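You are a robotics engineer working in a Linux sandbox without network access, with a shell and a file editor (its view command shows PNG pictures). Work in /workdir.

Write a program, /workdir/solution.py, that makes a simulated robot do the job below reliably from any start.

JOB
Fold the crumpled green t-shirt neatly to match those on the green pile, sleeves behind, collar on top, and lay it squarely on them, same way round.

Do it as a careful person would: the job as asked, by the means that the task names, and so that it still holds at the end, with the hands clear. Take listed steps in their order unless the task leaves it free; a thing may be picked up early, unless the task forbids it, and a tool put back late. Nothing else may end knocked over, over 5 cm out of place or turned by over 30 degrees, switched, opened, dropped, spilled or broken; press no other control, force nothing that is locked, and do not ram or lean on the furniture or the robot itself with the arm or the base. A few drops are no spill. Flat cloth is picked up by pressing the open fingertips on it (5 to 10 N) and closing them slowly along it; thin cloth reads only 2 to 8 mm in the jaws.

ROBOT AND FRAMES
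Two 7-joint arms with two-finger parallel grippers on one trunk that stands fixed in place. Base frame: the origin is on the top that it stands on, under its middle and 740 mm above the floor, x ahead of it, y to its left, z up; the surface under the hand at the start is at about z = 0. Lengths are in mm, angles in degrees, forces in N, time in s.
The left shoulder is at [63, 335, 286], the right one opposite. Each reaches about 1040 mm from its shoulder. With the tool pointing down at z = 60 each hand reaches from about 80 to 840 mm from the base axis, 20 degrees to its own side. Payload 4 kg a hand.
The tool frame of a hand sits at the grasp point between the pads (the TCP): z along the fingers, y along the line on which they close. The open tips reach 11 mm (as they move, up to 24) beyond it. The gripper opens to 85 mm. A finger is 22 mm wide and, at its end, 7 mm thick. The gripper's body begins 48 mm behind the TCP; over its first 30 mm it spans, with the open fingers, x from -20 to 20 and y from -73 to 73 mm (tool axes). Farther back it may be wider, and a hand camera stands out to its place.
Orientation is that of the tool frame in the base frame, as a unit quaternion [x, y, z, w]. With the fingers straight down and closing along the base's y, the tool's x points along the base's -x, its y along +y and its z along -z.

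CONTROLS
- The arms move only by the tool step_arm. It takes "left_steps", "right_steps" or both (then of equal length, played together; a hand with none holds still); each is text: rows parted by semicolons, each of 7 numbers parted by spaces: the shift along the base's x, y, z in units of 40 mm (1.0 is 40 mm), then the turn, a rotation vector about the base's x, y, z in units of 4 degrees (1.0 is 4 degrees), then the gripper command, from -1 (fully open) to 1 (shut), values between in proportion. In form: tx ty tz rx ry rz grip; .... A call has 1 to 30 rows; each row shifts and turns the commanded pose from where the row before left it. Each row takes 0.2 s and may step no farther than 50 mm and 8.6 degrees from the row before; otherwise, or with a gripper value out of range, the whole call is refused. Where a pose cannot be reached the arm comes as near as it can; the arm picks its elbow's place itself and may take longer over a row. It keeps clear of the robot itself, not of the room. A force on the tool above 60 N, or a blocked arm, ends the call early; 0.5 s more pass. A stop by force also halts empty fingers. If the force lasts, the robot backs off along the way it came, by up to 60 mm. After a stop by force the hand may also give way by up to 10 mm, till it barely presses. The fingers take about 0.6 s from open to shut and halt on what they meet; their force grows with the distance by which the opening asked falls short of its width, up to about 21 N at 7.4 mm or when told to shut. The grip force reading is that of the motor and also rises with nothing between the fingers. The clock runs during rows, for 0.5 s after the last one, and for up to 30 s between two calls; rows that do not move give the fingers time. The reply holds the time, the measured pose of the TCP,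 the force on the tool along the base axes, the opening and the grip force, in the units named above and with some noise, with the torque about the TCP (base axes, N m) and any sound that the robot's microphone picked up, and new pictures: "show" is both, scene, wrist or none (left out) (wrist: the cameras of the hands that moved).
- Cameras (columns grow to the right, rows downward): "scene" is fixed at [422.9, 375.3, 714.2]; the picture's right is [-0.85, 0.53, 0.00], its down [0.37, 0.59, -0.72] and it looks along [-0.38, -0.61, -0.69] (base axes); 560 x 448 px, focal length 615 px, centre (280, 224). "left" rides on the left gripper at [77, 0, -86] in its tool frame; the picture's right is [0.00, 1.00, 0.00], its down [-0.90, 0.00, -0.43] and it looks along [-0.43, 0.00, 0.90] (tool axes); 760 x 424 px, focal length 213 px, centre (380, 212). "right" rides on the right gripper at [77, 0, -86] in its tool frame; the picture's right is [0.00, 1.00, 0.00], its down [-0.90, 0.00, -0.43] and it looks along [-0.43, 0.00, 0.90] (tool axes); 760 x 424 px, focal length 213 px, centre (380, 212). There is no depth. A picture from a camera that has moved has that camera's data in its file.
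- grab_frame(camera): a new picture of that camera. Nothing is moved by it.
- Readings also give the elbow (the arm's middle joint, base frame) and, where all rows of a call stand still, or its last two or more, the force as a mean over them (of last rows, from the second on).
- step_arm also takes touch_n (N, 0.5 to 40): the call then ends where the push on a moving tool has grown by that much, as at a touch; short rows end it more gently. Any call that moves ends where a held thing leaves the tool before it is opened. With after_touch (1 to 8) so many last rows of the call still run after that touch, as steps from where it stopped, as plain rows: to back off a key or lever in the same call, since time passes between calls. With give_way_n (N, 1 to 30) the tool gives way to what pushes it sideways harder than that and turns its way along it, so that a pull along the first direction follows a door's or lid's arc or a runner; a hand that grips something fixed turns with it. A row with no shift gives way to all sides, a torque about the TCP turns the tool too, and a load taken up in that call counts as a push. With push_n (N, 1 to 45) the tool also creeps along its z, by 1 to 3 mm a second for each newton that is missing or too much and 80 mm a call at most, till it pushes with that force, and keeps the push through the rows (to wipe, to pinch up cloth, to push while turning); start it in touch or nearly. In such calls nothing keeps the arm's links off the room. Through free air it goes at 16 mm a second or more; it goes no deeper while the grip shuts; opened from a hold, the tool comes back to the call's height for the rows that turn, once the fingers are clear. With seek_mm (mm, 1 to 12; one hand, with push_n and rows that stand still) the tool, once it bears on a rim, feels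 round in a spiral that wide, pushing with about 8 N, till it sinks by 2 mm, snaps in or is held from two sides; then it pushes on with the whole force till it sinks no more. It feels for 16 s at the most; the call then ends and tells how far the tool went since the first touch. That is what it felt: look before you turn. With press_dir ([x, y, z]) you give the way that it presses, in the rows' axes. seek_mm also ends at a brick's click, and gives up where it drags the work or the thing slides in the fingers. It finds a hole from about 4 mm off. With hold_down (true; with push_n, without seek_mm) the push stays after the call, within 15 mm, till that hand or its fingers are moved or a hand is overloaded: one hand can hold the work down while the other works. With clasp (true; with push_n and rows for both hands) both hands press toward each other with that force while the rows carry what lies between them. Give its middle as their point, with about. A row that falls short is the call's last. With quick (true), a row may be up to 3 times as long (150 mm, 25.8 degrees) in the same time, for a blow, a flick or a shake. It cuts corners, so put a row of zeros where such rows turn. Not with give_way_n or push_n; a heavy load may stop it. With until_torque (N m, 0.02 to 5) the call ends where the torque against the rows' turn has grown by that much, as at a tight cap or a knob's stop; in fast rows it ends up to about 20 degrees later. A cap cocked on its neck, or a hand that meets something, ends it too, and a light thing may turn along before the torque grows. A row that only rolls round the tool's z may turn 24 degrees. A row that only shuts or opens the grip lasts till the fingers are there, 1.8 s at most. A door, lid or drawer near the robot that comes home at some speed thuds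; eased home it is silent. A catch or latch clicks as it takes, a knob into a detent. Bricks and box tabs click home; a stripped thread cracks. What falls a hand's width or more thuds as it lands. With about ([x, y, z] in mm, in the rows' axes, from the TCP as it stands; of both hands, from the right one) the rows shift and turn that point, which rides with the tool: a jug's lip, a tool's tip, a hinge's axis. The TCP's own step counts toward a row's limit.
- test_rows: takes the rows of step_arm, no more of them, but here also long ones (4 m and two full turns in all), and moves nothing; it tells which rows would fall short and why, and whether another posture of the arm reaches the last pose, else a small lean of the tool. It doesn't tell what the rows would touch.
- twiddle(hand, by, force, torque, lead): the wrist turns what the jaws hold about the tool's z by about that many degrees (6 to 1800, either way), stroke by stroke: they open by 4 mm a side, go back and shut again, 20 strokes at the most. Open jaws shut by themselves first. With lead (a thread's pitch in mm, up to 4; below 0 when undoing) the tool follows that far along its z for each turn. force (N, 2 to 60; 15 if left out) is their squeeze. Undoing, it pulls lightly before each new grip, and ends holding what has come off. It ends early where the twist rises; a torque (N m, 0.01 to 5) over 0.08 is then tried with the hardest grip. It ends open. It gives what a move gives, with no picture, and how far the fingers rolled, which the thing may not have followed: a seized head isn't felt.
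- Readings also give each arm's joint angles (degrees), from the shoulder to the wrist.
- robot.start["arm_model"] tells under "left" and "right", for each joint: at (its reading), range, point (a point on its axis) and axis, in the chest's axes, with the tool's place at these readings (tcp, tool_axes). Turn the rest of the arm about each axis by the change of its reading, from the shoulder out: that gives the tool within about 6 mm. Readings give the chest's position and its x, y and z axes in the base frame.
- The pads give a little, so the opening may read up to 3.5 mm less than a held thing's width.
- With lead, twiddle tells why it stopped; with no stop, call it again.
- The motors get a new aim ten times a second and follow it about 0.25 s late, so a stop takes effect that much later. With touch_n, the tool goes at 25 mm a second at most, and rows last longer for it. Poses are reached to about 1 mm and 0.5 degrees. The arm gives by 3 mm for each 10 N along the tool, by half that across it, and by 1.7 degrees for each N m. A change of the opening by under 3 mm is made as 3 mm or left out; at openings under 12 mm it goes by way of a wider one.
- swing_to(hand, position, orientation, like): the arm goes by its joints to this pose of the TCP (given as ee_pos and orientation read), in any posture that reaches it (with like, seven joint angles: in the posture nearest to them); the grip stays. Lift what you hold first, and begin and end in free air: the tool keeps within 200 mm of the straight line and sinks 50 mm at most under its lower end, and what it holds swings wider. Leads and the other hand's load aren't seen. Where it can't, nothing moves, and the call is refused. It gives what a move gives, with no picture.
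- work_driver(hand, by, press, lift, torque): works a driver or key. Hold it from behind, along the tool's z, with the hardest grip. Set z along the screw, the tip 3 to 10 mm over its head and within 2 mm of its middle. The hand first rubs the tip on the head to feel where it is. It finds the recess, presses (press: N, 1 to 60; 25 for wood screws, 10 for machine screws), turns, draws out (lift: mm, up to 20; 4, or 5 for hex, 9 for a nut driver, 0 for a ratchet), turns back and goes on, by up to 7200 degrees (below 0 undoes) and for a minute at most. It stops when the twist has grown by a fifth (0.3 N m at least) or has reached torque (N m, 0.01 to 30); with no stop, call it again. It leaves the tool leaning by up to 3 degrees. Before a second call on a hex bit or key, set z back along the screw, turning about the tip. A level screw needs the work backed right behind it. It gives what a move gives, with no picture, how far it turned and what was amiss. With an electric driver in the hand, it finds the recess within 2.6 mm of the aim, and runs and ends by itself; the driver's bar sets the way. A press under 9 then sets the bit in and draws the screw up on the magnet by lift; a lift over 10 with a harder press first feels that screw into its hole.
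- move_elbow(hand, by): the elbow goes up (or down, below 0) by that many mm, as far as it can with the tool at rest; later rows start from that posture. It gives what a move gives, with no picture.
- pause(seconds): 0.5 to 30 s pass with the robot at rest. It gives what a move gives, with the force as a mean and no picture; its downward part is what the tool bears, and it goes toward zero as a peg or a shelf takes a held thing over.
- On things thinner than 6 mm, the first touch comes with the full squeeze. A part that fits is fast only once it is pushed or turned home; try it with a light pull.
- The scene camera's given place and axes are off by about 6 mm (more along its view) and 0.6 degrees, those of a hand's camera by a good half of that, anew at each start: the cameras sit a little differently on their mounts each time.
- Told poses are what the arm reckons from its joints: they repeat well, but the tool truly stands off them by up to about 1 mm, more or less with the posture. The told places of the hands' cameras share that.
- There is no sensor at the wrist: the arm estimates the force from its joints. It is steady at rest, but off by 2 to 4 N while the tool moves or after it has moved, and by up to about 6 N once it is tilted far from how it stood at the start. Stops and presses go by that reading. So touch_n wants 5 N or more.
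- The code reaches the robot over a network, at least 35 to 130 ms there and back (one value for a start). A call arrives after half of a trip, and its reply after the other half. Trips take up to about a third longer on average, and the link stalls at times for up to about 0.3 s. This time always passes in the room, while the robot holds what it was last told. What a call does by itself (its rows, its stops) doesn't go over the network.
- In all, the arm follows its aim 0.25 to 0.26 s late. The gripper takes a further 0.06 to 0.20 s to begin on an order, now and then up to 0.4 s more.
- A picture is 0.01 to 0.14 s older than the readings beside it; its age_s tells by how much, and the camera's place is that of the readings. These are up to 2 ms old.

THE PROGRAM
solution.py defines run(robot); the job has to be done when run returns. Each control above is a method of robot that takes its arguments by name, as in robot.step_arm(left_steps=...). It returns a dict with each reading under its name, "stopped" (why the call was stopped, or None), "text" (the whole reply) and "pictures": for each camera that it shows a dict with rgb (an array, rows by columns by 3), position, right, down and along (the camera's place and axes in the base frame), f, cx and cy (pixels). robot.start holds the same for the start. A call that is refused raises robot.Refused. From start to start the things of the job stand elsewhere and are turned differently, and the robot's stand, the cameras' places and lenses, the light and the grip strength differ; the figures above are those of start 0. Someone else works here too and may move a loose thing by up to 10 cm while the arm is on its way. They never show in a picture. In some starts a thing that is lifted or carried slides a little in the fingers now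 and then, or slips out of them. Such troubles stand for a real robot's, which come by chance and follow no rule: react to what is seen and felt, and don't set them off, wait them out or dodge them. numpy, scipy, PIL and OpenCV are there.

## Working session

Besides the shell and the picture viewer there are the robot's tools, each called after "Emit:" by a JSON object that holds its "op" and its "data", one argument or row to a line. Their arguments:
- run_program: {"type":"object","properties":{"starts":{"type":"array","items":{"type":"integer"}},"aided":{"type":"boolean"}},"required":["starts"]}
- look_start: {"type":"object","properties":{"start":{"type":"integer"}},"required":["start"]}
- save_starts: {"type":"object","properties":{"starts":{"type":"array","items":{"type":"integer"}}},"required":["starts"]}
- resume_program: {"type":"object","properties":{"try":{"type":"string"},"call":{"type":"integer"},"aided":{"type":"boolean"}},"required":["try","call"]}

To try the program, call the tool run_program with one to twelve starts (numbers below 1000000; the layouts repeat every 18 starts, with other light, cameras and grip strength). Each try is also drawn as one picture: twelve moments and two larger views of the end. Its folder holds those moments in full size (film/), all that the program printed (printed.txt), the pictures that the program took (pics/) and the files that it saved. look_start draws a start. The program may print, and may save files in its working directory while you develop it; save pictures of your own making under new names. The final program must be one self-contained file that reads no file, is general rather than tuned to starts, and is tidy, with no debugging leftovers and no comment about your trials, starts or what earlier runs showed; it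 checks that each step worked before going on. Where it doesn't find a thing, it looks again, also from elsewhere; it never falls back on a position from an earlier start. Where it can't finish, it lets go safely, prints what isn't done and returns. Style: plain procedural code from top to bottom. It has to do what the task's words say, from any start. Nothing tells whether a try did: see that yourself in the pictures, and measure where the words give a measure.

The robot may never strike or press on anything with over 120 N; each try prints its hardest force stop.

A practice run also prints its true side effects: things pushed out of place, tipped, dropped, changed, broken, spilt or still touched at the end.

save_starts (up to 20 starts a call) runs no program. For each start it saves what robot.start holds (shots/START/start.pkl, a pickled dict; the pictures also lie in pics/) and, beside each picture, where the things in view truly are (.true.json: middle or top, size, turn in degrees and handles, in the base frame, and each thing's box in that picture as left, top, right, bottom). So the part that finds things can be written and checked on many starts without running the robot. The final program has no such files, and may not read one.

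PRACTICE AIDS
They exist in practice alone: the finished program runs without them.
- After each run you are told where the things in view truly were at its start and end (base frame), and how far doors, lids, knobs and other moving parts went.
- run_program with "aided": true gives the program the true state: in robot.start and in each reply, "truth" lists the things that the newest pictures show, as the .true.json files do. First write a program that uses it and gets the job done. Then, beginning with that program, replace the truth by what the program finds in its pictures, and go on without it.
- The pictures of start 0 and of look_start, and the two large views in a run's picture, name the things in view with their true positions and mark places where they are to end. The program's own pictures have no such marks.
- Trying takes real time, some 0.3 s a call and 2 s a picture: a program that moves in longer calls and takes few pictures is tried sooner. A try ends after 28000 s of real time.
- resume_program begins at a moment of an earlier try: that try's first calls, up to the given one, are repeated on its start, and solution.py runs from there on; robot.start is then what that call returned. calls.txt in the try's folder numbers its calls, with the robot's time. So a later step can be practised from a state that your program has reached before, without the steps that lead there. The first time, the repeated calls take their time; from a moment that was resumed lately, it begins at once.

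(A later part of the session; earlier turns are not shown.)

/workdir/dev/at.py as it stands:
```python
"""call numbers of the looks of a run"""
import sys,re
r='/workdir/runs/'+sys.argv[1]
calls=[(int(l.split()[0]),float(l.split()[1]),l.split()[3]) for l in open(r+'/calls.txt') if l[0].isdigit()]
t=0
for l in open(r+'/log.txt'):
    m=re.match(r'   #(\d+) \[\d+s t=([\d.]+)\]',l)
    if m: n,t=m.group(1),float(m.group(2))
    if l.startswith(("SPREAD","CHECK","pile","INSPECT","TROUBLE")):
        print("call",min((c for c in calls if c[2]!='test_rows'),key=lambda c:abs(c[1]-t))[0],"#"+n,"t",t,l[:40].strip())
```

```bash
cd /workdir; cat sol/c_task.py
```

```text
# ---------------------------------------------------------------- looking

def look_with(h, xy, z):
    """The view of one hand from above a place."""
    travel(aside({h: upright(xy, z)}), show="wrist")
    return pictures([h])


def look_closely(centre):
    """Two views of a place from either side, and the height of the cloth there."""
    h = "right" if centre[1] < 0 else "left"
    views = look_with(h, centre + (10, 45), 290)
    move([{h: to(centre + (10, -45))}], show="wrist")
    views += pictures([h])
    untwist(h)
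    return views, print_height(views, centre)


def measure_pile(centre):
    """Looks closely at a green patch; gives the pile's place, size, height and print, if that is what it is."""
    views, top = look_closely(centre)
    pile = pile_in(views, top - 12)
    note("pile", top, pile and (pile["pose"], pile["size"]))
    snap("pile", views, top - 12, pile and pile["mask"])
    return pile and dict(pile, top=top, print=print_on(views, pile["mask"], top))


def find_pile(views):
    """Tries the green patches of these views, the squarest first."""
    green = patches(green_map(views, 45)[0], 8000)
    for patch in sorted(green, key=lambda patch: -patch.sum() / box_of(patch)[1].prod()):
        pile = measure_pile(GRID[patch].mean(axis=0))
        if pile:
            S["pile"] = pile
            return [other for other in green if other is not patch]
    raise Trouble("the green pile was not found")


def survey():
    """Maps the table, finds the pile and picks the place where the shirt is to be spread."""
    views = pictures()
    move([dict.fromkeys(HANDS, to(z=LOOK_HEIGHT, yaw=180, gap=85))], show="wrist")
    S["table hue"] = {h: table_hue(picture) for h, picture in pictures()}
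    views += pictures()
    map_table(views)
    heaps = find_pile(views)
    map_room(heaps[0] if heaps else S["pile"]["mask"], [S["pile"]["mask"]])
    pick_spot()


def pick_spot():
    """Picks the pose, collar toward the robot, in which the flat shirt has room and the hands reach what they fold."""
    needs = [(S["room"], beads(closed(OUTLINE), 30)[0], 60, 6), (GRID[..., 0], [(0, 0)], 270, 0.1), (S["walls"], OUTLINE[[0, -1]], 92, 20)]
    for h in HANDS:
        needs.append((S["low"][h], np.array([(20, 62), (118, 217), (360, 147), (LENGTH, 62)]) * (1, SIDE[h]), 5, 2))
    cost, spot = min((best_spot(angle, needs) for angle in (0, -4, 4, -8, 8)), key=lambda spot: spot[0] + abs(spot[1][2]))
    if "spot" not in S or shortfall(S["spot"][None, :2], S["spot"][2], needs)[0] > cost + 15:
        note("spot", spot, round(cost))
        S["spot"], S["middle"] = spot, spot[1]


def look():
    """Looks down on the work place with both hands; gives the views and the shirt's patch."""
    centre = placed(S["spot"], (195, 0))
    for shift in ((0, 0), (-90, 0), (90, 0), (0, -200), (0, 200)):
        travel({h: upright(centre + shift + (0, 150 * SIDE[h]), LOOK_HEIGHT) for h in HANDS}, show="wrist")
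        views = pictures()
        truth()
        for h in HANDS:
            untwist(h)
        green, seen = green_map(views, 4)
        S["things"] = np.where(seen, bare_and_taken(views)[1], S["things"])
        found = patches(green, 6000)
        loose = [patch for patch in found if (patch & S["pile"]["mask"]).sum() < 0.2 * S["pile"]["mask"].sum()]
        loose = loose or patches(green & (depth_in(S["pile"]["mask"]) < -30), 15000)
        if loose and seen[ndi.binary_dilation(loose[0], iterations=3)].mean() > 0.99:
            map_room(loose[0], [S["pile"]["mask"]] + [patch for patch in found if not (patch & loose[0]).any()])
            return views, loose[0]
    raise Trouble("the shirt was not found")


# ---------------------------------------------------------------- taking hold and letting go

def holds(h, tip, bite, lean=(0, 0), tilt=2.5, cost=0.0, beyond=9):
    """The poses in which a hand can hold the cloth so far in from a tip, its outer finger the lower one."""
    edge, inward = tip[:2]
    xy = edge + (bite - 2) * heading(inward)
    room = lookup(S["room"], placed((*xy, inward), [(-30, 0), (-13, 0), (17, 0)])).min()
    poses = []
    for yaw in inward + 90 + 180 * np.arange(-3, 5):
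        level = level_lean(h, xy, yaw, lean @ heading(yaw)) if abs(yaw - azimuth(h, xy) - 180) < 165 else None
        if level is not None and room > 10:
            poses.append({"tip": np.array([*xy, 0.0]), "yaw": yaw, "lean": level + tilt * heading(inward), "gap": 0.0, "inward": inward,
                          "width": bite + beyond, "wanted": np.asarray(lean, float), "cost": cost + max(0, 25 - room)})
    return poses


def opened(pose, height):
    """The pose of a hand that stands open over its hold, at this height; an idle hand's stays as it is."""
    if "inward" not in pose:
        return pose
    return arrived(pose, to(pose["tip"][:2] - (pose["width"] / 2 - 2) * heading(pose["inward"]), pose["tip"][2] + height, gap=pose["width"]))


def combined(options):
    """Every way to pick one of its holds for each hand."""
    return [dict(zip(options, chosen)) for chosen in itertools.product(*options.values())]


def choose(choices, route, variants=(None,)):
    """Of these holds and the variants of a route, the best that the arms can do: (poses, stations), or None."""
    plans = []
    for held in choices:
        if leeway({h: opened(p, 60) for h, p in aside(held).items()}) > 5:
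            for rank, variant in enumerate(variants):
                stations = route(held, variant)
                poses = aside(held, stations)
                room = leeway_along(poses, stations)
                awkward = np.mean([0.2 * np.linalg.norm(p["lean"]) + p["cost"] for p in held.values()])
                if room > 10:
                    plans.append((8 * rank + awkward - min(room, 45), poses, stations))
                if room > 45:
                    break
    for cost, poses, stations in sorted(plans, key=lambda plan: plan[0])[:20]:
        above = way_to({h: opened(p, 100) for h, p in poses.items()})
        if passable(above + [{h: to(p["tip"][:2], p["tip"][2]) for h, p in poses.items()}] + stations):
            note("   chosen", len(plans), round(cost), round(leeway_along(poses, stations)), [(round(p["yaw"]), p["lean"]) for p in poses.values()])
            return poses, stations
    note("   no plan", len(plans), len(choices))
    return None


def touch_height(pose, width):
    """The height of a pose at which the lower of the open fingers meets what the cloth lies on."""
    x, y, z = attitude(pose["yaw"], pose["lean"])[2]
    drawn_back = 57 * (0.9956 - math.sqrt(1 - (width / 114 - 0.094) ** 2))
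    return pose["tip"][2] + z * drawn_back + 11 * abs(x) + (width / 2 + 5) * abs(y)


def nip(poses):
    """Takes hold of the cloth's edge: the inner finger stays on the cloth while the outer one sweeps toward it."""
    hands = [h for h in HANDS if "inward" in poses[h]]
    inward = {h: heading(poses[h]["inward"]) for h in hands}
    width, floor = poses[hands[0]]["width"], poses[hands[0]]["tip"][2]
    travel({h: opened(p, 100) for h, p in poses.items()})
    for more in (0, 4, 8):
        ends = {h: poses[h]["tip"][:2] + more * inward[h] for h in hands}
        move([{h: to(ends[h] - (width / 2 - 2) * inward[h], floor + 32, gap=width) for h in hands}])
        pressing = hands
        while pressing and not play([{h: to(z=touch_height(poses[h], width) - 1 - more / 4, speed=6) for h in pressing}], touch_n=14):
            pressing = [h for h in pressing if f"({h} hand)" not in (S["reply"]["stopped"] or f"({h} hand)")]
        rise = {h: touch_height(poses[h], 4) - touch_height(poses[h], width) + 0.8 for h in hands}
        play([{h: to(ends[h], S["pose"][h]["tip"][2] + rise[h], poses[h]["yaw"] + 2, gap=0, rows=5) for h in hands},
              {h: to(yaw=poses[h]["yaw"], rows=3) for h in hands}, {h: to(z=S["pose"][h]["tip"][2] + 16, rows=2) for h in hands}])
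        hands = [h for h in hands if not holding(h)]
        if not hands:
            return
        note("MISSED NIP", hands)
    raise Trouble("the fingers did not catch the cloth")


def holding(h):
    return S["pose"][h]["gap"] == 0 and gap(h) >= HOLDING


def carry(stations):
    """Moves the hands that hold the cloth, and checks that they still do."""
    move(stations)
    if not all(holding(h) for h in stations[0]):
        raise Trouble("the cloth slipped out of the fingers")


def with_release(stations, ways, brush=28, opening=14):
    """Adds four stations: the fingers open a little, stroke the held edge down these ways, and lift off."""
    steps = ((3, 0, 1, opening, 3), (brush, 2, 1, opening, 3), (brush, 40, 0.7, 30, 1), (brush, 85, 0.4, 30, 1))
    return stations + [{h: to(last["xy"] + along * ways[h], last["z"] + up, None, share * np.asarray(last["lean"]), width, rows=rows)
                        for h, last in stations[-1].items()} for along, up, share, width, rows in steps]


def carry_and_release(stations):
    carry(stations[:-4])
    S["let go"] = [(S["pose"][h]["tip"][:2], gap(h)) for h in stations[0]]
    if not play(stations[-4:]):
        play([dict.fromkeys(stations[-1], to(gap=30, rows=3)), {h: to(z=point["z"]) for h, point in stations[-1].items()}])


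def perform(plan):
    """Carries out what was chosen; tells whether there was a plan at all."""
    if plan:
        nip(plan[0])
        carry_and_release(plan[1])
    return bool(plan)


# ---------------------------------------------------------------- spreading the shirt

def drag_route(h):
    """Stations that let the shirt hang from one hand and then draw it out along a free lane."""
    lane = [(u, v) for u in range(-250, 251, 50) for v in (-70, 70)]
    needs = [(S["room"], lane, 60, 1), (S["high"][h], [(-300 * SIDE[h], 0)], -30, 1), (GRID[..., 0], lane, 300, 0.02)]
    needs += [(S["low"][k], [(250 * SIDE[k], 0)], 40, 2) for k in HANDS]
    spot = min((best_spot(angle, needs) for angle in (90, 80, 100, 70, 110)), key=lambda spot: spot[0])[1]
    way = [(0, 540), (-300, 540), (-295, 465), (-170, 395), (30, 210), (235, 25), (260, 12)]
    points = [(placed(spot, (u * SIDE[h], 0)), z) for u, z in way]
    stations = [{h: to(z=220)}] + [{h: to(xy, z, azimuth(h, xy) + 180, (0, 0))} for xy, z in points]
    return with_release(stations, {h: heading(90 * SIDE[h])}, 15)


def drag_out(tips):
    """Hangs the shirt from the first of these tips that its hand can take, and draws it out toward that hand's side."""
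    for h, tip in tips:
        note("drag_out", h, tip)
        if perform(choose(combined({h: holds(h, tip, 22)}), lambda held, stations: stations, [drag_route(h)])):
            return True
    return False


def far_tips(tips, origin):
    """The tips, those that are sharp and far from a point first, each with the nearer hand and then the other."""
    tips = sorted(tips, key=lambda tip: 250 * tip[2] - np.linalg.norm(tip[0] - origin))
    return [(h, tip) for tip in tips for h in sorted(HANDS, key=lambda h: np.linalg.norm(tip[0] - SHOULDER[h][:2] - (200, 0)))]


def lay_run(shape):
    """How far the hands go as they lay down cloth of this shape."""
    return min(shape[:, 0].max() + 25 + shape[:, 0].min() / 4, 400)


def lay_spots(span, shape, turns):
    """Where the shirt could be laid from two hands, turned so far from the work pose, best first: (pose, the hands' places in it).

    The shape is that of the cloth as it will lie, trailing along the pose's axis.
    """
    near = -np.linalg.norm(GRID - placed(S["spot"], (LENGTH - 45, 0)), axis=2)
    spots = []
    for turn in turns:
        ends = {h: np.array([0, span / 2 * SIDE[h] * (1 if abs(turn) < 90 else -1)]) for h in HANDS}
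        needs = [(S["room"], beads(closed(shape), 40)[0], 30, 3), (S["room"], list(ends.values()), 55, 4)]
        needs += [(S["low"][h], [ends[h]], 20, 2) for h in HANDS] + [(S["high"][h], [ends[h] + (lay_run(shape), 0)], 15, 2) for h in HANDS]
        cost, spot = best_spot(S["spot"][2] + turn, needs + [(near, [(shape[0, 0], 0)], 0, 0.04 * (abs(turn) < 90))])
        spots.append((cost + 0.4 * min(abs(turn), 90), spot, ends))
    return [spot[1:] for spot in sorted(spots, key=lambda spot: spot[0]) if spot[0] < 110]


def untwisted(h, xy, yaw):
    """The nearest yaw that keeps the wrist well off its stops at this place."""
    return np.clip(yaw, azimuth(h, xy) + 45, azimuth(h, xy) + 315)


def lay_route(poses, spot, ends, shape):
    """Stations that lift the shirt, carry it round and lay it out; what stands out ahead of the hands is set straight down."""
    hang, ahead, run = shape[:, 0].max(), -shape[:, 0].min(), lay_run(shape)
    pair = [poses["left"]["tip"][:2] - poses["right"]["tip"][:2], placed(spot, ends["left"]) - placed(spot, ends["right"])]
    turn = wrap(bearing(pair[1]) - 90) - wrap(bearing(pair[0]) - 90)
    lifted = {h: dict(p, tip=np.array([*p["tip"][:2], hang + 115]), lean=np.zeros(2)) for h, p in poses.items()}
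    way = [(run, hang + 115), (run, hang + 35), (run / 2, (hang + ahead) / 2 + 12), (20, ahead + 22), (0, ahead / 2 + 14), (0, 10)]
    stations = []
    for u, z in way:
        stations.append({})
        for h, p in poses.items():
            xy = placed(spot, ends[h] + (u, 0))
            stations[-1][h] = to(xy, z, untwisted(h, xy, p["yaw"] + turn), (0, 0), speed=35, rows=2)
    start = {h: arrived(lifted[h], stations[0][h]) for h in HANDS}
    stations = [{h: to(z=hang + 115, lean=(0, 0)) for h in HANDS}] + swing(lifted, start) + stations
    return with_release(stations, {h: SIDE[h] * unit(pair[1]) for h in HANDS}, 18)


def draw_taut():
    """Lifts the shirt over the work place and parts the hands till it pulls; gives their distance with it just taut."""
    carry([{h: to(z=380, lean=(0, 0)) for h in HANDS}])
    line = S["pose"]["left"]["tip"][:2] - S["pose"]["right"]["tip"][:2]
    span, goal = np.linalg.norm(line), {}
    for h in HANDS:
        xy = placed(S["spot"], (170, SIDE[h] * span / 2))
        goal[h] = arrived(S["pose"][h], to(xy, yaw=untwisted(h, xy, S["pose"][h]["yaw"] - wrap(bearing(line) - 90))))
    stations = swing(S["pose"], goal)
    if leeway_along(S["pose"], stations) > 10 and passable(stations):
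        carry(stations)
    left, right = (S["pose"][h]["tip"][:2] for h in HANDS)

    def parted(width, speed):
        return [{h: to((left + right) / 2 + SIDE[h] * width / 2 * unit(left - right), speed=speed) for h in HANDS}]

    widths = [w for w in range(500, int(span), -20) if leeway_along(S["pose"], parted(w, 5)) > 10]
    if widths:
        play(parted(widths[0], 5), touch_n=5)
        span = max(span, 0.88 * np.linalg.norm(S["pose"]["left"]["tip"] - S["pose"]["right"]["tip"]))
        carry(parted(span, 30))
    return span


def hanging_shape(span):
    """Roughly how the shirt will lie when two unknown points that far apart are held."""
    ahead, hang, half = (80, 290, 130) if span > 350 else (0, 370, 190)
    return np.array([(hang, -half), (0, -span / 2 - 20), (-ahead, 0), (0, span / 2 + 20), (hang, half)])


def lay_out(tips, turns, span=None, shape=None):
    """Lifts the shirt by a tip for each hand and lays it down; tells whether it did. Without a span, the hands feel for it."""
    def routes(span):
        form = hanging_shape(span) if shape is None else shape
        return [lambda held, spot=spot, ends=ends: lay_route(held, spot, ends, form) for spot, ends in lay_spots(span, form, turns)]

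    line = tips["left"][0] - tips["right"][0]
    options = combined({h: holds(h, tips[h], 22) for h in HANDS}) if abs(wrap(bearing(line) - 90)) < 120 else []
    plan = choose(options, lambda held, route: route(held), routes(span or np.linalg.norm(line) - 35))
    if not plan:
        return False
    nip(plan[0])
    span = span or draw_taut()
    for route in routes(span):
        stations = route(S["pose"])
        if leeway_along(S["pose"], stations) > 5 and passable(stations):
            note("lay_out", [p["xy"] for p in stations[-5].values()], "span", round(np.linalg.norm(line)), round(span), [gap(h) for h in HANDS])
            carry_and_release(stations)
            return True
    raise Trouble("there is no way to lay the shirt down")


def open_up(tips):
    """Lays the shirt out by two sharp tips far apart, avoiding what was just held: a thick wad, or the same two."""
    def worth(pair):
        held = [[thick for at, thick in S["let go"] if np.linalg.norm(tip[0] - at) < 60] for tip in pair]
        again = len(S["let go"]) == 2 and all(held)
        wads = sum(thick > 3.05 for found in held for thick in found) * (len(S["let go"]) == 2)
        return np.linalg.norm(pair[0][0] - pair[1][0]) - 400 * (pair[0][2] + pair[1][2]) - 170 * wads - 250 * again

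    pairs = [pair for pair in itertools.combinations(tips, 2) if np.linalg.norm(pair[0][0] - pair[1][0]) > 230]
    for pair in sorted(pairs, key=worth, reverse=True)[:3]:
        pair = sorted(pair, key=lambda tip: -tip[0][1])
        if any(lay_out(dict(zip(HANDS, order)), (0, -15, 15, -30, 30, -50, 50, 180, -155, 155)) for order in (pair, pair[::-1])):
            return True
    return False


def sleeve_ends(shirt, pose, face_up):
    """The tips of the sleeves, each for the hand on whose side it belongs with the shirt face down."""
    sides = {h: -SIDE[h] if face_up else SIDE[h] for h in HANDS}
    return {h: corner(shirt, pose, SLEEVE_END * (1, side), (-0.15, side)) for h, side in sides.items()}


def lay_by_sleeves(tips):
    span = min(np.linalg.norm(tips["left"][0] - tips["right"][0]) - 10, 2 * SLEEVE_END[1] - 35)
    return lay_out(tips, (0, -10, 10, -20, 20), span, OUTLINE - (SLEEVE_END[0], 0))


def pull_hem(shirt, pose, peel):
    """Draws the shirt smooth and onto the work place by its hem; peeling it back first turns the shoulders out."""
    points = GRID[shirt]
    flat = local(pose, points)
    skirt = flat[:, 0] > SKIRT[0, 0]
    corners = {h: tip_toward(points[skirt], flat[skirt] @ unit((1, SIDE[h])))[0] for h in HANDS}
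    across = unit(corners["left"] - corners["right"])
    outward = bearing(across) - 90
    edges = {h: edge_along(shirt, corners[h] - 24 * SIDE[h] * across - 40 * heading(outward), heading(outward)) for h in HANDS}
    ends = {h: placed(S["spot"], (LENGTH - 18, (HALF_WIDTH - 23) * SIDE[h])) for h in HANDS}
    turn = wrap(S["spot"][2] - outward)
    radius = min(LENGTH - 18 - flat[:, 0].min(), 262)
    early = max(0.1, 1 - 45 / np.linalg.norm(sum(ends[h] - edges[h] for h in HANDS) / 2 + 18 * heading(outward)))
    way = [(0, early / 4, 50), (0, early, 45)]
    if peel:
        way += [(back, early, z) for back, z in ((90, 120), (radius, radius + 18), (radius + 55, radius + 12), (radius - 20, radius), (100, 130))]

    def route(poses, _):
        stations = [{h: to(p["tip"][:2] + (ends[h] - p["tip"][:2]) * t - back * heading(outward + turn), z, p["yaw"] + turn * t, (0, 0), speed=25)
                     for h, p in poses.items()} for back, t, z in way + [(0, 0.5 + early / 2, 42), (0, 1, 8)]]
        return with_release(stations, dict.fromkeys(HANDS, heading(S["spot"][2])), 18)

    note("pull_hem", edges, peel)
    return perform(choose(combined({h: holds(h, (edges[h], outward + 180), 19) for h in HANDS}), route))


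def sleeves_out(shirt, pose):
    """How far out the shorter sleeve reaches."""
    flat = local(pose, GRID[shirt])
    return min(flat[:, 1].max(), -flat[:, 1].min())


def spread():
    """Works on the shirt till it lies flat and face down on the work place; gives its patch and its pose."""
    done, S["let go"] = [], []
    while len(done) < 16:
        views, shirt = look()
        pick_spot()
        (skirt, skirt_fit), (yoke, yoke_fit) = find_line(shirt, SKIRT), find_line(shirt, YOKE)
        pose = yoke if yoke_fit > 0.84 else skirt if skirt_fit > 0.9 and sleeves_out(shirt, skirt) > 175 else find_shirt(shirt)
        tips = tips_of(shirt)
        note("SPREAD", done[-1:], pose, "skirt", round(skirt_fit, 2), skirt, "yoke", round(yoke_fit, 2), yoke, "area", shirt.sum() * 4, [g for _, g in S["let go"]])
        snap(f"{done[-1:]} A {shirt.sum() * .004:.0f}", views, 4, None, [] if pose is None else [placed(pose, closed(OUTLINE))], [e[0] for e in tips])
        if pose is not None and done[-6:].count("sleeves") < 3:
            face_up = (local(pose, print_on(views, shirt, 4))[:, 0] > 140).sum() > 25
            if skirt_fit > 0.8 and not face_up and abs(wrap(skirt[2] - S["spot"][2])) < 25 and sleeves_out(shirt, skirt) > 190:
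                whole = settle(shirt, closed(OUTLINE), skirt)[0]
                off = local(S["spot"], placed(skirt, (LENGTH, 0))) - (LENGTH, 0)
                note("   flat?", overlap(shirt, placed(whole, OUTLINE)), off, sleeves_out(shirt, skirt), whole, S["spot"])
                if overlap(shirt, placed(whole, OUTLINE)) > 0.93 and yoke_fit > 0.9 and np.linalg.norm(off) < 20:
                    return shirt, whole
                if off[0] < -12 and done[-2:] != ["hem"] * 2 and pull_hem(shirt, skirt, yoke_fit < 0.84):
                    done.append("hem")
                    continue
            sleeves = sleeve_ends(shirt, pose, face_up)
            note("   up", face_up, sleeves)
            if lay_by_sleeves(sleeves):
                done.append("sleeves")
                continue
            if drag_out(sorted(sleeves.items(), key=lambda item: np.linalg.norm(item[1][0] - SHOULDER[item[0]][:2]))):
                done += ["drag"] * 2
                continue
        wide = shirt.sum() * CELL ** 2 > 52000 and done[-3:] != ["open"] * 3 and done[-1:] != ["drag"]
        if (wide or done[-2:] == ["drag"] * 2) and open_up(tips):
            done.append("open")
        elif drag_out(far_tips(tips, S["let go"][0][0] if done[-1:] == ["drag"] else GRID[shirt].mean(axis=0))):
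            done.append("drag")
        else:
            raise Trouble("no tip of the shirt is within reach")
    raise Trouble("the shirt could not be spread")
```

```bash
cd /workdir; dev/at.py 047_start4; tail -42 runs/047_start4/log.txt | sed 's/  */ /g' | cut -c1-260; cat dev/end.py dev/raw.py; ls runs/047_start4 runs/047_start4/film
```

```text
 #30 [527s t=241.3] l [ 578. -168. 19.] y265 l[ -3. -10.] g3.6 F[ 0. -1. -3.] e -13 j 42 69 10 37 -20 72 -118 | r [ 572. -292. 17.] y85 l[-2. 10.] g2.7 F[-0. 1. 1.] e -19 j 2 47 7 90 -21 48 -77 |
 #31 [553s t=246.3] l [ 280. -141. 25.] y265 l[ 21. -12.] g3.6 F[-2. -1. -0.] e -91 j 96 43 29 113 -9 11 -153 | r [ 263. -264. 21.] y85 l[-7. -2.] g2.7 F[ 1. 1. -0.] e -13 j 23 27 7 142 -10 19 -102 |
 #32 [565s t=248.8] l [ 252. -139. 109.] y265 l[ 8. -5.] g29.6 F[-1. -1. 0.] e -63 j 89 34 26 99 -12 43 -144 | r [ 236. -262. 107.] y84 l[-3. -2.] g29.9 F[-0. 1. -1.] e -7 j 36 5 16 142 -2 36 -114 |
 #33 [569s t=252.1] l [400. -62. 403.] y180 l[ 1. -1.] g85.2 F[-1. -1. -0.] e -9 j 52 30 8 44 -4 105 -47 | r [ 399. -363. 400.] y180 l[-0. 0.] g85.2 F[-0. 1. -1.] e -16 j 32 4 42 82 -2 95 9 |
 truth [[248, -166, 7], [241, -251, 17], [325, -171, 13], [303, -233, 10]] neck [233.0, -204.0, 2.0] open 0.29 top 37.0
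 #34 [570s t=254.8] l [400. -62. 402.] y180 l[ 1. -1.] g85.2 F[-1. 0. -1.] e -8 j 52 30 8 45 -4 105 -47 | r [ 399. -363. 399.] y180 l[-0. -0.] g85.2 F[0. 2. 2.] e 1 j 0 4 6 81 0 95 6 |
CHECK the last fold [ 216.1 -195.9 -5.6] 0.96 0.945 50:-90/92 110:-90/91 180:-89/88 u 8/199
 #35 [574s t=259.1] l [442. 332. 303.] y180 l[ 0. -0.] g85.2 F[-0. 0. -1.] e -18 j 16 10 20 92 -4 78 5 | r [ 287. -591. 291.] y180 l[-0. -0.] g85.2 F[-1. 2. -0.] e -13 j -26 6 26 100 -2 76 52 |
 #36 [576s t=260.9] l [442. 332. 303.] y180 l[ 0. -0.] g85.2 F[-0. 0. -1.] e -18 j 16 10 20 92 -4 78 5 | r [ 289. -681. 291.] y180 l[-0. -0.] g85.2 F[-2. 0. -0.] e -38 j -35 16 29 88 -8 78 65 |
 #37 [578s t=263.7] l [443. 332. 303.] y180 l[ 0. -0.] g85.2 F[-0. -0. -1.] e -18 j 16 10 20 92 -4 78 5 | r [ 289. -681. 292.] y180 l[-0. -0.] g85.2 F[ 0. 0. -2.] e 4 j -56 16 1 87 0 78 57 |
print height 52 0.9882538409866716
pile 52 (array([ 277.2, -636.4, -178.5]), array([193.9, 176.8]))
 #38 [583s t=268.6] l [401. -62. 402.] y180 l[ 1. -1.] g85.2 F[ 0. -1. -1.] e -8 j 52 30 8 44 -4 105 -47 | r [ 398. -362. 399.] y180 l[0. 0.] g85.2 F[1. 0. 0.] e 11 j -22 4 -18 81 1 95 4 |
 truth [[248, -166, 7], [241, -251, 17], [325, -171, 13], [303, -233, 10]] neck [233.0, -204.0, 2.0] open 0.29 top 37.0
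CHECK the folded shirt [ 215.3 -196.4 -5.5] 0.97 0.945 50:-90/92 110:-90/91 180:-89/88 u 7/199
 no plan 0 0
 chosen 10 -43 55 [(265, array([-3.4, -9.7])), (85, array([-1.5, 10.2]))]
 #39 [586s t=272.3] l [ 412. -153. 101.] y265 l[ -3. -10.] g31.3 F[-1. -0. -2.] e -47 j 59 45 19 76 -26 58 -117 | r [ 400. -276. 99.] y85 l[-2. 10.] g31.3 F[1. 1. 0.] e 28 j -10 22 -11 120 -9 40 -89 |
 #40 [588s t=273.3] l [ 413. -153. 34.] y265 l[ -3. -10.] g31.3 F[ 1. -1. -1.] e -46 j 58 50 17 80 -29 50 -114 | r [ 401. -276. 31.] y85 l[-2. 10.] g31.3 F[ 1. 0. -0.] e 36 j -9 32 -11 124 -10 27 -87 |
 #41 [598s t=275.4] l [ 413. -154. 8.] y265 l[ -4. -10.] g31.6 F[-0. -0. 3.] e -45 j 57 52 16 80 -30 48 -113 | r [ 401. -276. 7.] y85 l[-2. 10.] g31.6 F[ 1. -0. 4.] e 39 j -9 36 -11 124 -10 22 -86 |
 #42 [605s t=276.4] l [ 413. -154. 6.] y265 l[ -3. -10.] g32.0 F[-1. -0. 10.] e -44 j 57 53 16 80 -30 47 -112 | r [ 401. -276. 7.] y85 l[-2. 10.] g31.6 F[ 1. -0. 4.] e 39 j -9 36 -11 124 -10 22 -86 |
 #43 [625s t=279.0] l [ 396. -151. 16.] y265 l[-3. -9.] g7.7 F[-0. -1. -2.] e -45 j 59 50 16 83 -30 47 -114 | r [ 387. -275. 22.] y85 l[-2. 10.] g6.5 F[-2. -1. 0.] e 37 j -8 33 -11 126 -11 23 -86 |
 #44 [636s t=281.2] l [ 507. -162. 10.] y264 l[ -3. -10.] g7.7 F[-1. -2. 3.] e -41 j 50 61 17 60 -28 59 -112 | r [ 497. -285. 9.] y85 l[-1. 10.] g6.5 F[-1. 2. 3.] e 29 j -7 42 -7 106 -10 35 -86 |
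 #45 [648s t=283.8] l [ 524. -163. 93.] y265 l[-1. -4.] g29.6 F[-1. 0. -1.] e -40 j 52 60 22 46 -23 76 -120 | r [ 515. -287. 92.] y84 l[-0. 4.] g29.9 F[-1. 1. -1.] e 9 j 1 33 -2 101 -4 47 -95 |
 #46 [651s t=287.0] l [399. -62. 400.] y180 l[ 1. -1.] g85.2 F[ 0. -1. 1.] e -7 j 52 29 7 46 -4 104 -47 | r [ 399. -362. 399.] y180 l[0. 0.] g85.2 F[ 1. 1. -1.] e 9 j -18 4 -14 81 1 95 4 |
 truth [[363, -171, 6], [355, -262, 19], [434, -181, 11], [410, -242, 10]] neck [340.0, -212.0, 2.0] open 0.29 top 40.0
CHECK the folded shirt [ 326.9 -206. -5.7] 0.97 0.955 50:-89/94 110:-90/92 180:-91/90 u 5/200
 chosen 22 -6 16 [(84, array([ 4. , -10.4])), (84, array([6. , 9.5]))]
 #47 [657s t=292.7] l [ 374. -147. 100.] y84 l[ 4. -10.] g36.4 F[-2. 0. 1.] e 46 j 46 39 -14 89 10 42 33 | r [ 358. -269. 99.] y84 l[6. 9.] g36.4 F[-0. -0. -1.] e 25 j -11 14 -15 135 -13 25 -87 |
 #48 [659s t=293.7] l [ 374. -147. 32.] y84 l[ 4. -10.] g36.4 F[-1. 2. -0.] e 46 j 47 45 -13 92 12 33 31 | r [ 357. -269. 31.] y84 l[ 6. 10.] g36.4 F[ 0. 1. -0.] e 47 j -12 28 -16 140 -15 8 -84 |
 #49 [672s t=296.2] l [ 375. -148. 6.] y84 l[ 4. -11.] g35.5 F[-1. 1. 6.] e 45 j 48 48 -12 93 12 29 30 | r [ 359. -269. 4.] y84 l[6. 9.] g36.4 F[-1. 1. 10.] e 56 j -12 33 -17 140 -15 0 -83 |
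 #50 [697s t=299.3] l [ 390. -148. 17.] y84 l[ 4. -11.] g4.1 F[-2. -1. -1.] e 46 j 46 47 -13 91 12 32 32 | r [ 374. -271. 17.] y84 l[ 6. 10.] g6.8 F[-2. 0. -0.] e 50 j -11 31 -15 137 -15 6 -82 |
 #51 [737s t=306.7] l [ 234. -576. 245.] y92 l[ -0. -48.] g4.1 F[-1. -0. -1.] e 34 j 71 62 -18 32 5 40 14 | r [ 245. -699. 245.] y91 l[-5. 0.] g6.5 F[0. 1. 0.] e -15 j -51 18 12 92 1 72 -26 |
 #52 [770s t=311.2] l [ 309. -575. 76.] y92 l[-18. -59.] g4.1 F[-3. -3. 6.] e 75 j 52 86 -49 30 -10 31 55 | r [ 321. -697. 73.] y91 l[-28. -0.] g6.0 F[2. 1. 6.] e -35 j -34 48 13 82 10 71 -50 |
 #53 [791s t=315.0] l [ 356. -573. 157.] y91 l[ 3. -51.] g29.6 F[-2. -3. -2.] e 40 j 61 71 -22 31 0 31 29 | r [ 365. -696. 156.] y91 l[-11. -0.] g29.9 F[1. 2. 0.] e -19 j -39 35 10 83 3 70 -43 |
 #54 [795s t=321.0] l [341. 332. 298.] y180 l[0. 0.] g85.2 F[-0. -0. 1.] e 9 j 15 -4 15 107 1 76 0 | r [ 288. -592. 289.] y180 l[-0. 0.] g85.2 F[0. 0. 0.] e 10 j -56 6 -8 98 1 75 48 |
 #55 [796s t=322.1] l [341. 332. 298.] y180 l[ 0. -0.] g85.2 F[-0. -0. 0.] e 9 j 15 -4 15 107 1 76 0 | r [ 288. -682. 289.] y180 l[-0. 1.] g85.2 F[0. 2. 1.] e 16 j -63 16 -7 86 2 78 55 |
print height 84 0.9658489876721441
INSPECT 84 52 382 533 overhang 17 shift [9.3 6. ]
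 #56 [799s t=324.3] l [341. 332. 299.] y180 l[0. 0.] g85.2 F[-0. -0. 1.] e 9 j 15 -4 15 107 1 76 0 | r [ 288. -637. 229.] y180 l[-0. 0.] g85.2 F[-0. 1. 1.] e 16 j -60 14 -8 101 2 66 51 |
 truth [[355, -599, 83], [358, -681, 77], [259, -608, 73], [275, -671, 74]] neck [343.0, -642.0, 68.0] open 0.27 top 97.0
 #57 [801s t=325.8] l [341. 332. 299.] y180 l[0. 0.] g85.2 F[-0. -0. 1.] e 10 j 15 -4 15 107 1 76 0 | r [ 439. -637. 148.] y180 l[-25. 0.] g85.2 F[2. 0. 0.] e 17 j -33 48 -5 63 15 91 26 |
import sys; sys.path.insert(0,'/workdir/dev')
from viz import *
allr=sorted(glob.glob('runs/*')); last=allr[-1].split('_')[0]
runs=[r for x in sys.argv[1:] for r in glob.glob(f'runs/{x}*' if '_' not in x else f'runs/{x}')] or [r for r in allr if r.startswith(last)]
ims=[]
for r in runs:
    fs=sorted(glob.glob(r+'/pics/*_right.png'))
    p=load(fs[-2]); c=p['position'][:2]-(87,0)
    ims.append(ortho(p,70,c[0]-150,c[0]+150,c[1]-150,c[1]+150,res=0.75))
    ims.append(cv2.resize(cv2.imread(fs[-1])[40:240,230:530],None,fx=2,fy=2,interpolation=cv2.INTER_CUBIC))
    s=load(sorted(glob.glob(r+'/pics/*_scene.png'))[-1]); d=np.array([*c,50])-s['position']
    u,v=[int(s['c'+k]+s['f']*(d@s[a])/(d@s['along'])) for k,a in (('x','right'),('y','down'))]
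    big=cv2.copyMakeBorder(s['rgb'][:,:,::-1],200,200,200,200,0)
    ims.append(cv2.resize(big[v+120:v+280,max(u+90,0):u+310],None,fx=2.5,fy=2.5,interpolation=cv2.INTER_CUBIC))
    cv2.putText(ims[-3],r[5:],(40,390),0,.6,(0,0,255),2)
cv2.imwrite('v/a.png',np.clip(np.vstack([np.hstack([cv2.copyMakeBorder(i,0,400-i.shape[0],0,0,0) for i in ims[k:k+3]])[:,:1550] for k in range(0,len(ims),3)])*1.35,0,255).astype(np.uint8))
import sys; sys.path.insert(0,'/workdir/dev')
from viz import *
run=sorted(glob.glob('runs/*'))[-1]
if os.path.isdir(sys.argv[1]): run=sys.argv.pop(1)
fs=sorted(glob.glob(run+'/pics/*.png'))
print([os.path.basename(f)[:5] for f in fs])
ims=[]
for a in sys.argv[2:]:
    cam,i=a[0],int(a[1:])
    f=[f for f in fs if os.path.basename(f).split('_')[1][0]==cam][i]
    im=cv2.imread(f)
    im=im[:330,160:600] if cam!='s' else cv2.resize(im,(412,330))
    cv2.putText(im,os.path.basename(f),(10,20),0,.5,(0,0,255),1); ims.append(im)
sheet(ims,int(sys.argv[1]),'v/b.png',1760)
runs/047_start4:
calls.txt
film
film.png
log.txt
maps.pkl
pics
printed.txt
snap01.png
snap02.png
snap03.png
snap04.png
snap05.png
snap06.png
snap07.png
snap08.png
snap09.png
snap10.png
solution.py

runs/047_start4/film:
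00_0s.png
01_16s.png
02_42s.png
03_60s.png
04_84s.png
05_103s.png
06_134s.png
07_160s.png
08_204s.png
09_241s.png
10_299s.png
11_326s.pngbash: dev/at.py: Permission denied
```

```bash
cd /workdir; chmod +x dev/*.py; python3 dev/at.py 047_start4; python3 dev/end.py; python3 dev/raw.py 3 r-4 r-3 r-2 r-1 s-1 r-6
```

```text
call 54 #2 t 148.8 SPREAD [] [ 136.3 -202.6   -1.1] skirt 0
call 63 #10 t 174.8 SPREAD ['hem'] [ 207.5 -228.7    1.2] sk
call 72 #18 t 203.7 CHECK a side fold [ 209.3 -220.3   -0.8]
call 81 #26 t 230.2 CHECK a side fold [ 212.2 -196.8   -5.2]
call 90 #34 t 254.8 CHECK the last fold [ 216.1 -195.9   -5.
call 93 #37 t 263.7 pile 52 (array([ 277.2, -636.4, -178.5])
call 94 #38 t 268.6 CHECK the folded shirt [ 215.3 -196.4
call 103 #46 t 287.0 CHECK the folded shirt [ 326.9 -206.
call 113 #55 t 322.1 INSPECT 84 52 382 533 overhang 17 shift
['075_l', '075_r', '076_l', '076_r', '077_l', '077_r', '089_l', '089_r', '099_l', '099_r', '110_l', '110_r', '121_l', '121_r', '124_l', '124_r', '125_r', '127_l', '127_r', '138_l', '138_r', '148_l', '148_r', '150_r', '151_l', '151_r', '152_r', '152_s']
```

View /workdir/v/a.png

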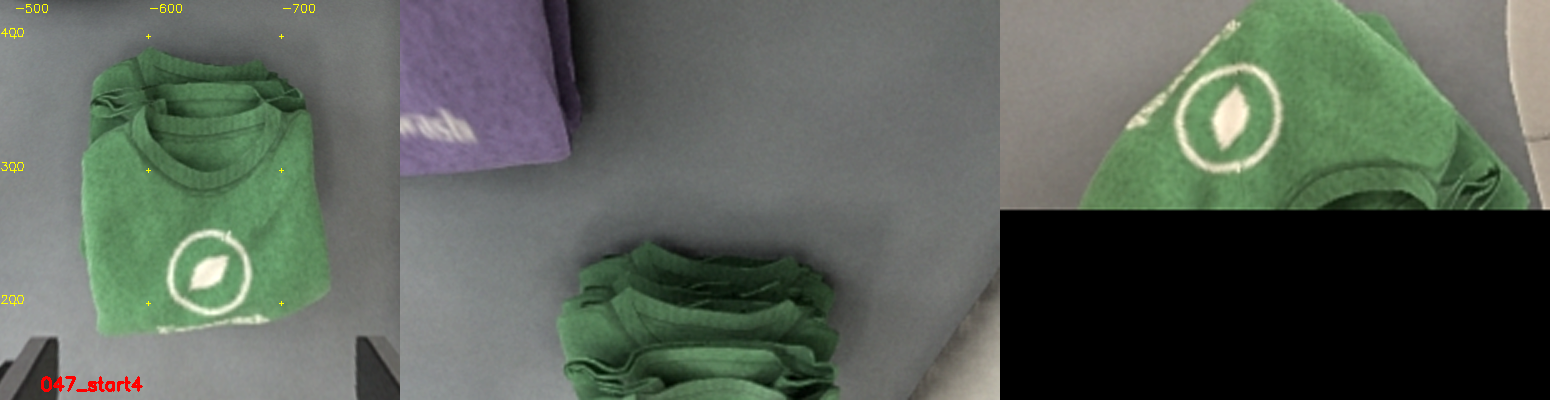

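View /workdir/runs/047_start4/film.png

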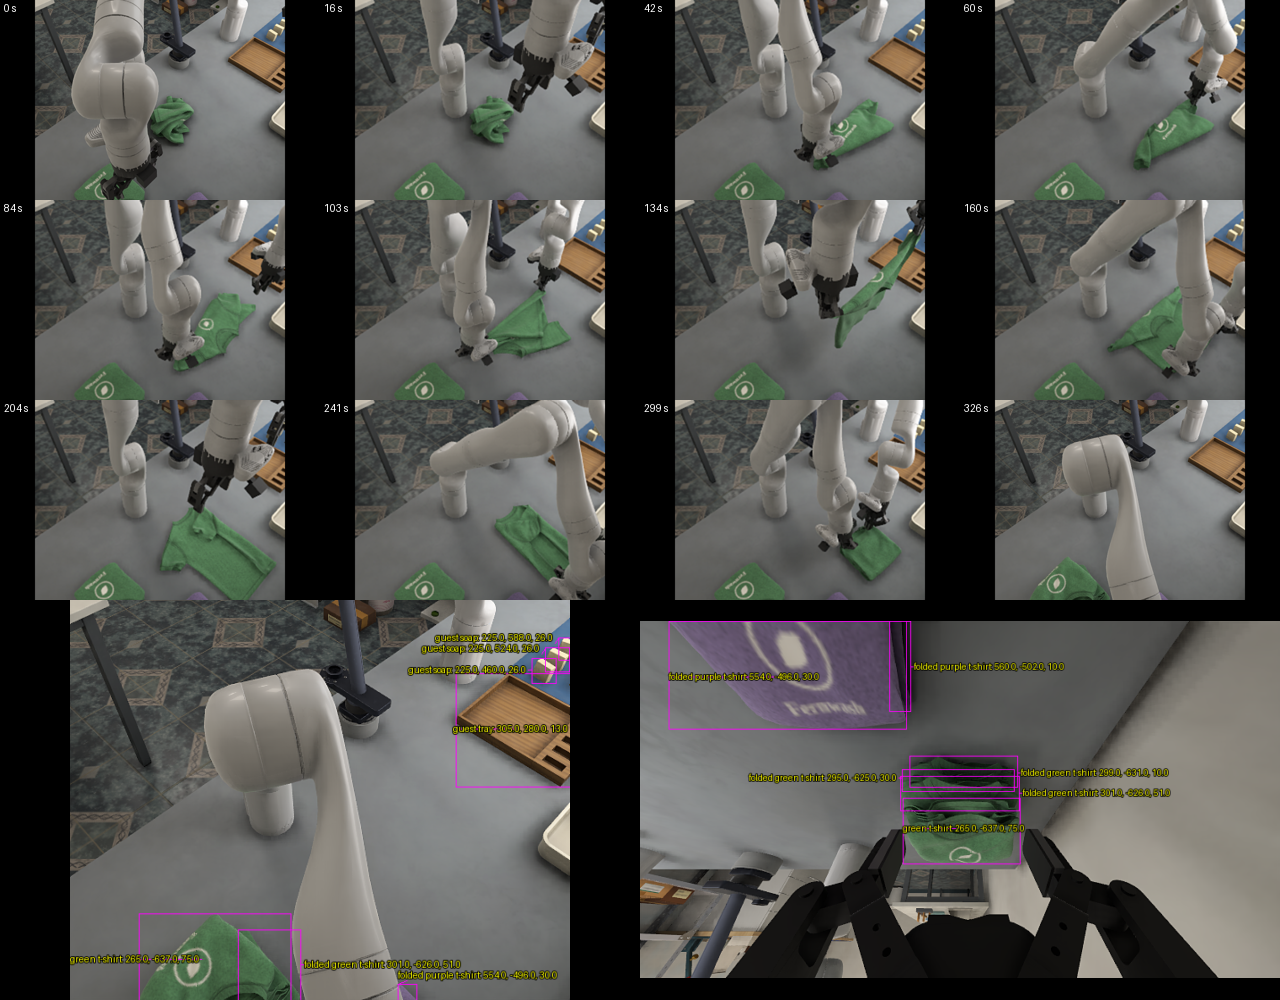

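```bash
cd /workdir; grep -H "^pile " runs/*/log.txt | sed 's/array//g; s/  */ /g' | cut -c6-120; grep "truth\|INSPECT" runs/041*/log.txt | tail -4; tail -12 runs/041*/log.txt | sed 's/  */ /g' | cut -c1-220; cat runs/047_start4/pics/125_right.json
```

```text
022_start2/log.txt:pile 63 (([ 330.4, -382.8, -179. ]), ([195.5, 174.7]))
023_start2/log.txt:pile 56 (([ 329., -384., -180.]), ([200., 178.]))
024_start0/log.txt:pile 55 (([ 284.7, -485. , -177.5]), ([196.6, 177.9]))
024_start14/log.txt:pile 58 (([ 330., -383., -180.]), ([194., 176.]))
024_start4/log.txt:pile 52 (([ 278.3, -636.4, -178.5]), ([195.7, 176.7]))
026_start2/log.txt:pile 61 (([ 331.5, -381.2, 178. ]), ([198.3, 176.6]))
027_start0/log.txt:pile 53 (([ 283.9, -485.7, -178. ]), ([197.6, 179.1]))
027_start12/log.txt:pile 58 (([ 286.9, -282.7, -178. ]), ([195.4, 177. ]))
027_start14/log.txt:pile 60 (([ 330., -385., -180.]), ([194., 176.]))
027_start4/log.txt:pile 52 (([ 278.2, -636.3, -178.5]), ([195.8, 176.8]))
028_start0/log.txt:pile 54 (([ 284., -484., -180.]), ([194., 178.]))
029_start0/log.txt:pile 54 (([ 284.6, -485. , -177.5]), ([196.9, 177.9]))
030_start0/log.txt:pile 55 (([ 284.6, -484.4, -178.5]), ([195.1, 176.7]))
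032_start0/log.txt:pile 55 (([ 284.6, -484.4, -178.5]), ([195.1, 176.7]))
034_start0/log.txt:pile 54 (([ 284.4, -485.7, -178. ]), ([196.3, 178.9]))
042_start1/log.txt:pile 50 (([ 280., -430., -180.]), ([194., 178.]))
042_start12/log.txt:pile 57 (([ 286., -281., -180.]), ([194., 176.]))
042_start3/log.txt:pile 67 (([ 280.8, -331.5, 176.8]), ([198. , 179.7]))
042_start4/log.txt:pile 52 (([ 277.4, -636.8, -178. ]), ([194.5, 177.1]))
042_start4/log.txt:pile 50 (([ 276.9, -637. , -177.8]), ([195.9, 177.4]))
046_start4/log.txt:pile 52 (([ 277.3, -636.4, -178.5]), ([193.9, 176.8]))
047_start4/log.txt:pile 52 (([ 277.2, -636.4, -178.5]), ([193.9, 176.8]))
   truth [[602, -23, 15], [602, -91, 14], [316, -37, 22], [312, -97, 18]] neck [233.0, -48.0, 2.0] open 0.53 top 28.0
   truth [[263, -31, 5], [261, -92, 9], [319, -34, 18], [315, -99, 13]] neck [238.0, -48.0, 2.0] open 0.29 top 35.0
   truth [[341, -445, 95], [327, -532, 88], [306, -461, 70], [298, -529, 81]] neck [335.0, -474.0, 88.0] open 0.23 top 122.0
   truth [[373, -456, 72], [377, -519, 71], [310, -460, 69], [318, -528, 79]] neck [387.0, -483.0, 66.0] open 0.27 top 96.0
 #15 [95s t=293.5] l [283. 6. 18.] y90 l[ 5. -10.] g4.4 F[-1. 0. 0.] e 31 j 48 33 -8 128 20 9 17 | r [ 292. -118. 17.] y90 l[ 5. 10.] g5.6 F[-0. 2. -0.] e 34 j 29 30 -10 142 -10 -1 -117 |
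 #16 [100s t=294.6] l [298. 6. 55.] y90 l[ 5. -10.] g4.4 F[-1. -1. -0.] e 46 j 40 28 -16 124 18 18 21 | r [ 308. -118. 54.] y90 l[ 5. 10.] g5.6 F[ 0. 1. -1.] e 26 j 27 22 -9 138 -10 10 -116 |
 #17 [104s t=295.4] l [298. 6. 55.] y90 l[ 5. -10.] g4.4 F[-2. -1. -0.] e 46 j 40 28 -16 124 18 18 21 | r [ 308. -118. 54.] y90 l[ 5. 10.] g5.6 F[-1. 1. -1.] e 26 j 27 22 -9 137 -10 10 -116 |
 #18 [128s t=302.2] l [ 178. -427. 254.] y92 l[-15. -24.] g4.4 F[-1. -2. 1.] e 52 j 64 56 -30 34 6 72 10 | r [ 168. -551. 254.] y92 l[-17. 10.] g5.6 F[2. 1. 1.] e -24 j -27 8 31 108 5 82 -32 |
 #19 [132s t=303.0] l [ 177. -427. 254.] y92 l[-14. -24.] g4.4 F[-0. -1. 1.] e 51 j 65 56 -30 34 6 72 10 | r [ 168. -551. 254.] y92 l[-17. 9.] g5.6 F[2. 1. 2.] e -24 j -27 8 31 108 5 82 -32 |
 #20 [154s t=307.4] l [ 340. -421. 74.] y92 l[-20. -32.] g4.4 F[-1. -2. 2.] e 66 j 48 74 -36 35 0 59 34 | r [ 331. -546. 74.] y92 l[-28. 9.] g5.6 F[ 0. -1. 5.] e -69 j -18 45 24 94 -6 72 -46 |
 #21 [160s t=308.1] l [ 340. -421. 75.] y92 l[-20. -32.] g4.4 F[-1. -2. 2.] e 66 j 48 74 -36 35 0 59 34 | r [ 331. -546. 74.] y92 l[-28. 9.] g5.6 F[ 0. -0. 5.] e -69 j -18 45 24 94 -6 72 -46 |
 truth [[341, -445, 95], [327, -532, 88], [306, -461, 70], [298, -529, 81]] neck [335.0, -474.0, 88.0] open 0.23 top 122.0
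 #22 [174s t=311.0] l [ 385. -420. 159.] y92 l[ -2. -27.] g30.4 F[-2. -1. 1.] e 45 j 55 64 -25 33 9 61 24 | r [ 376. -544. 159.] y92 l[-11. 4.] g30.0 F[ 0. -0. -1.] e -51 j -15 27 24 99 -8 68 -46 |
 #23 [179s t=316.0] l [442. 333. 300.] y180 l[-0. -0.] g84.8 F[ 0. -1. -1.] e 3 j 0 10 1 92 0 78 1 | r [ 295. -486. 229.] y180 l[0. 0.] g84.8 F[-1. -1. 2.] e 4 j -23 0 11 117 0 63 34 |
 truth [[373, -456, 72], [377, -519, 71], [310, -460, 69], [318, -528, 79]] neck [387.0, -483.0, 66.0] open 0.27 top 96.0
 #24 [181s t=318.2] l [442. 332. 300.] y180 l[-0. -0.] g84.8 F[ 0. 1. -1.] e 3 j 0 10 0 92 0 78 1 | r [ 445. -487. 151.] y180 l[-25. 0.] g84.8 F[-1. -0. 2.] e -16 j -13 41 7 78 3 85 18 |
{"position": [364.5, -682.0, 401.0], "right": [0.0005, -1.0, -0.0004], "down": [-0.9014, -0.0007, 0.4329], "along": [-0.4329, 0.0002, -0.9014], "f": 212.6, "cx": 380.0, "cy": 212.0, "age_s": 0.043}
```

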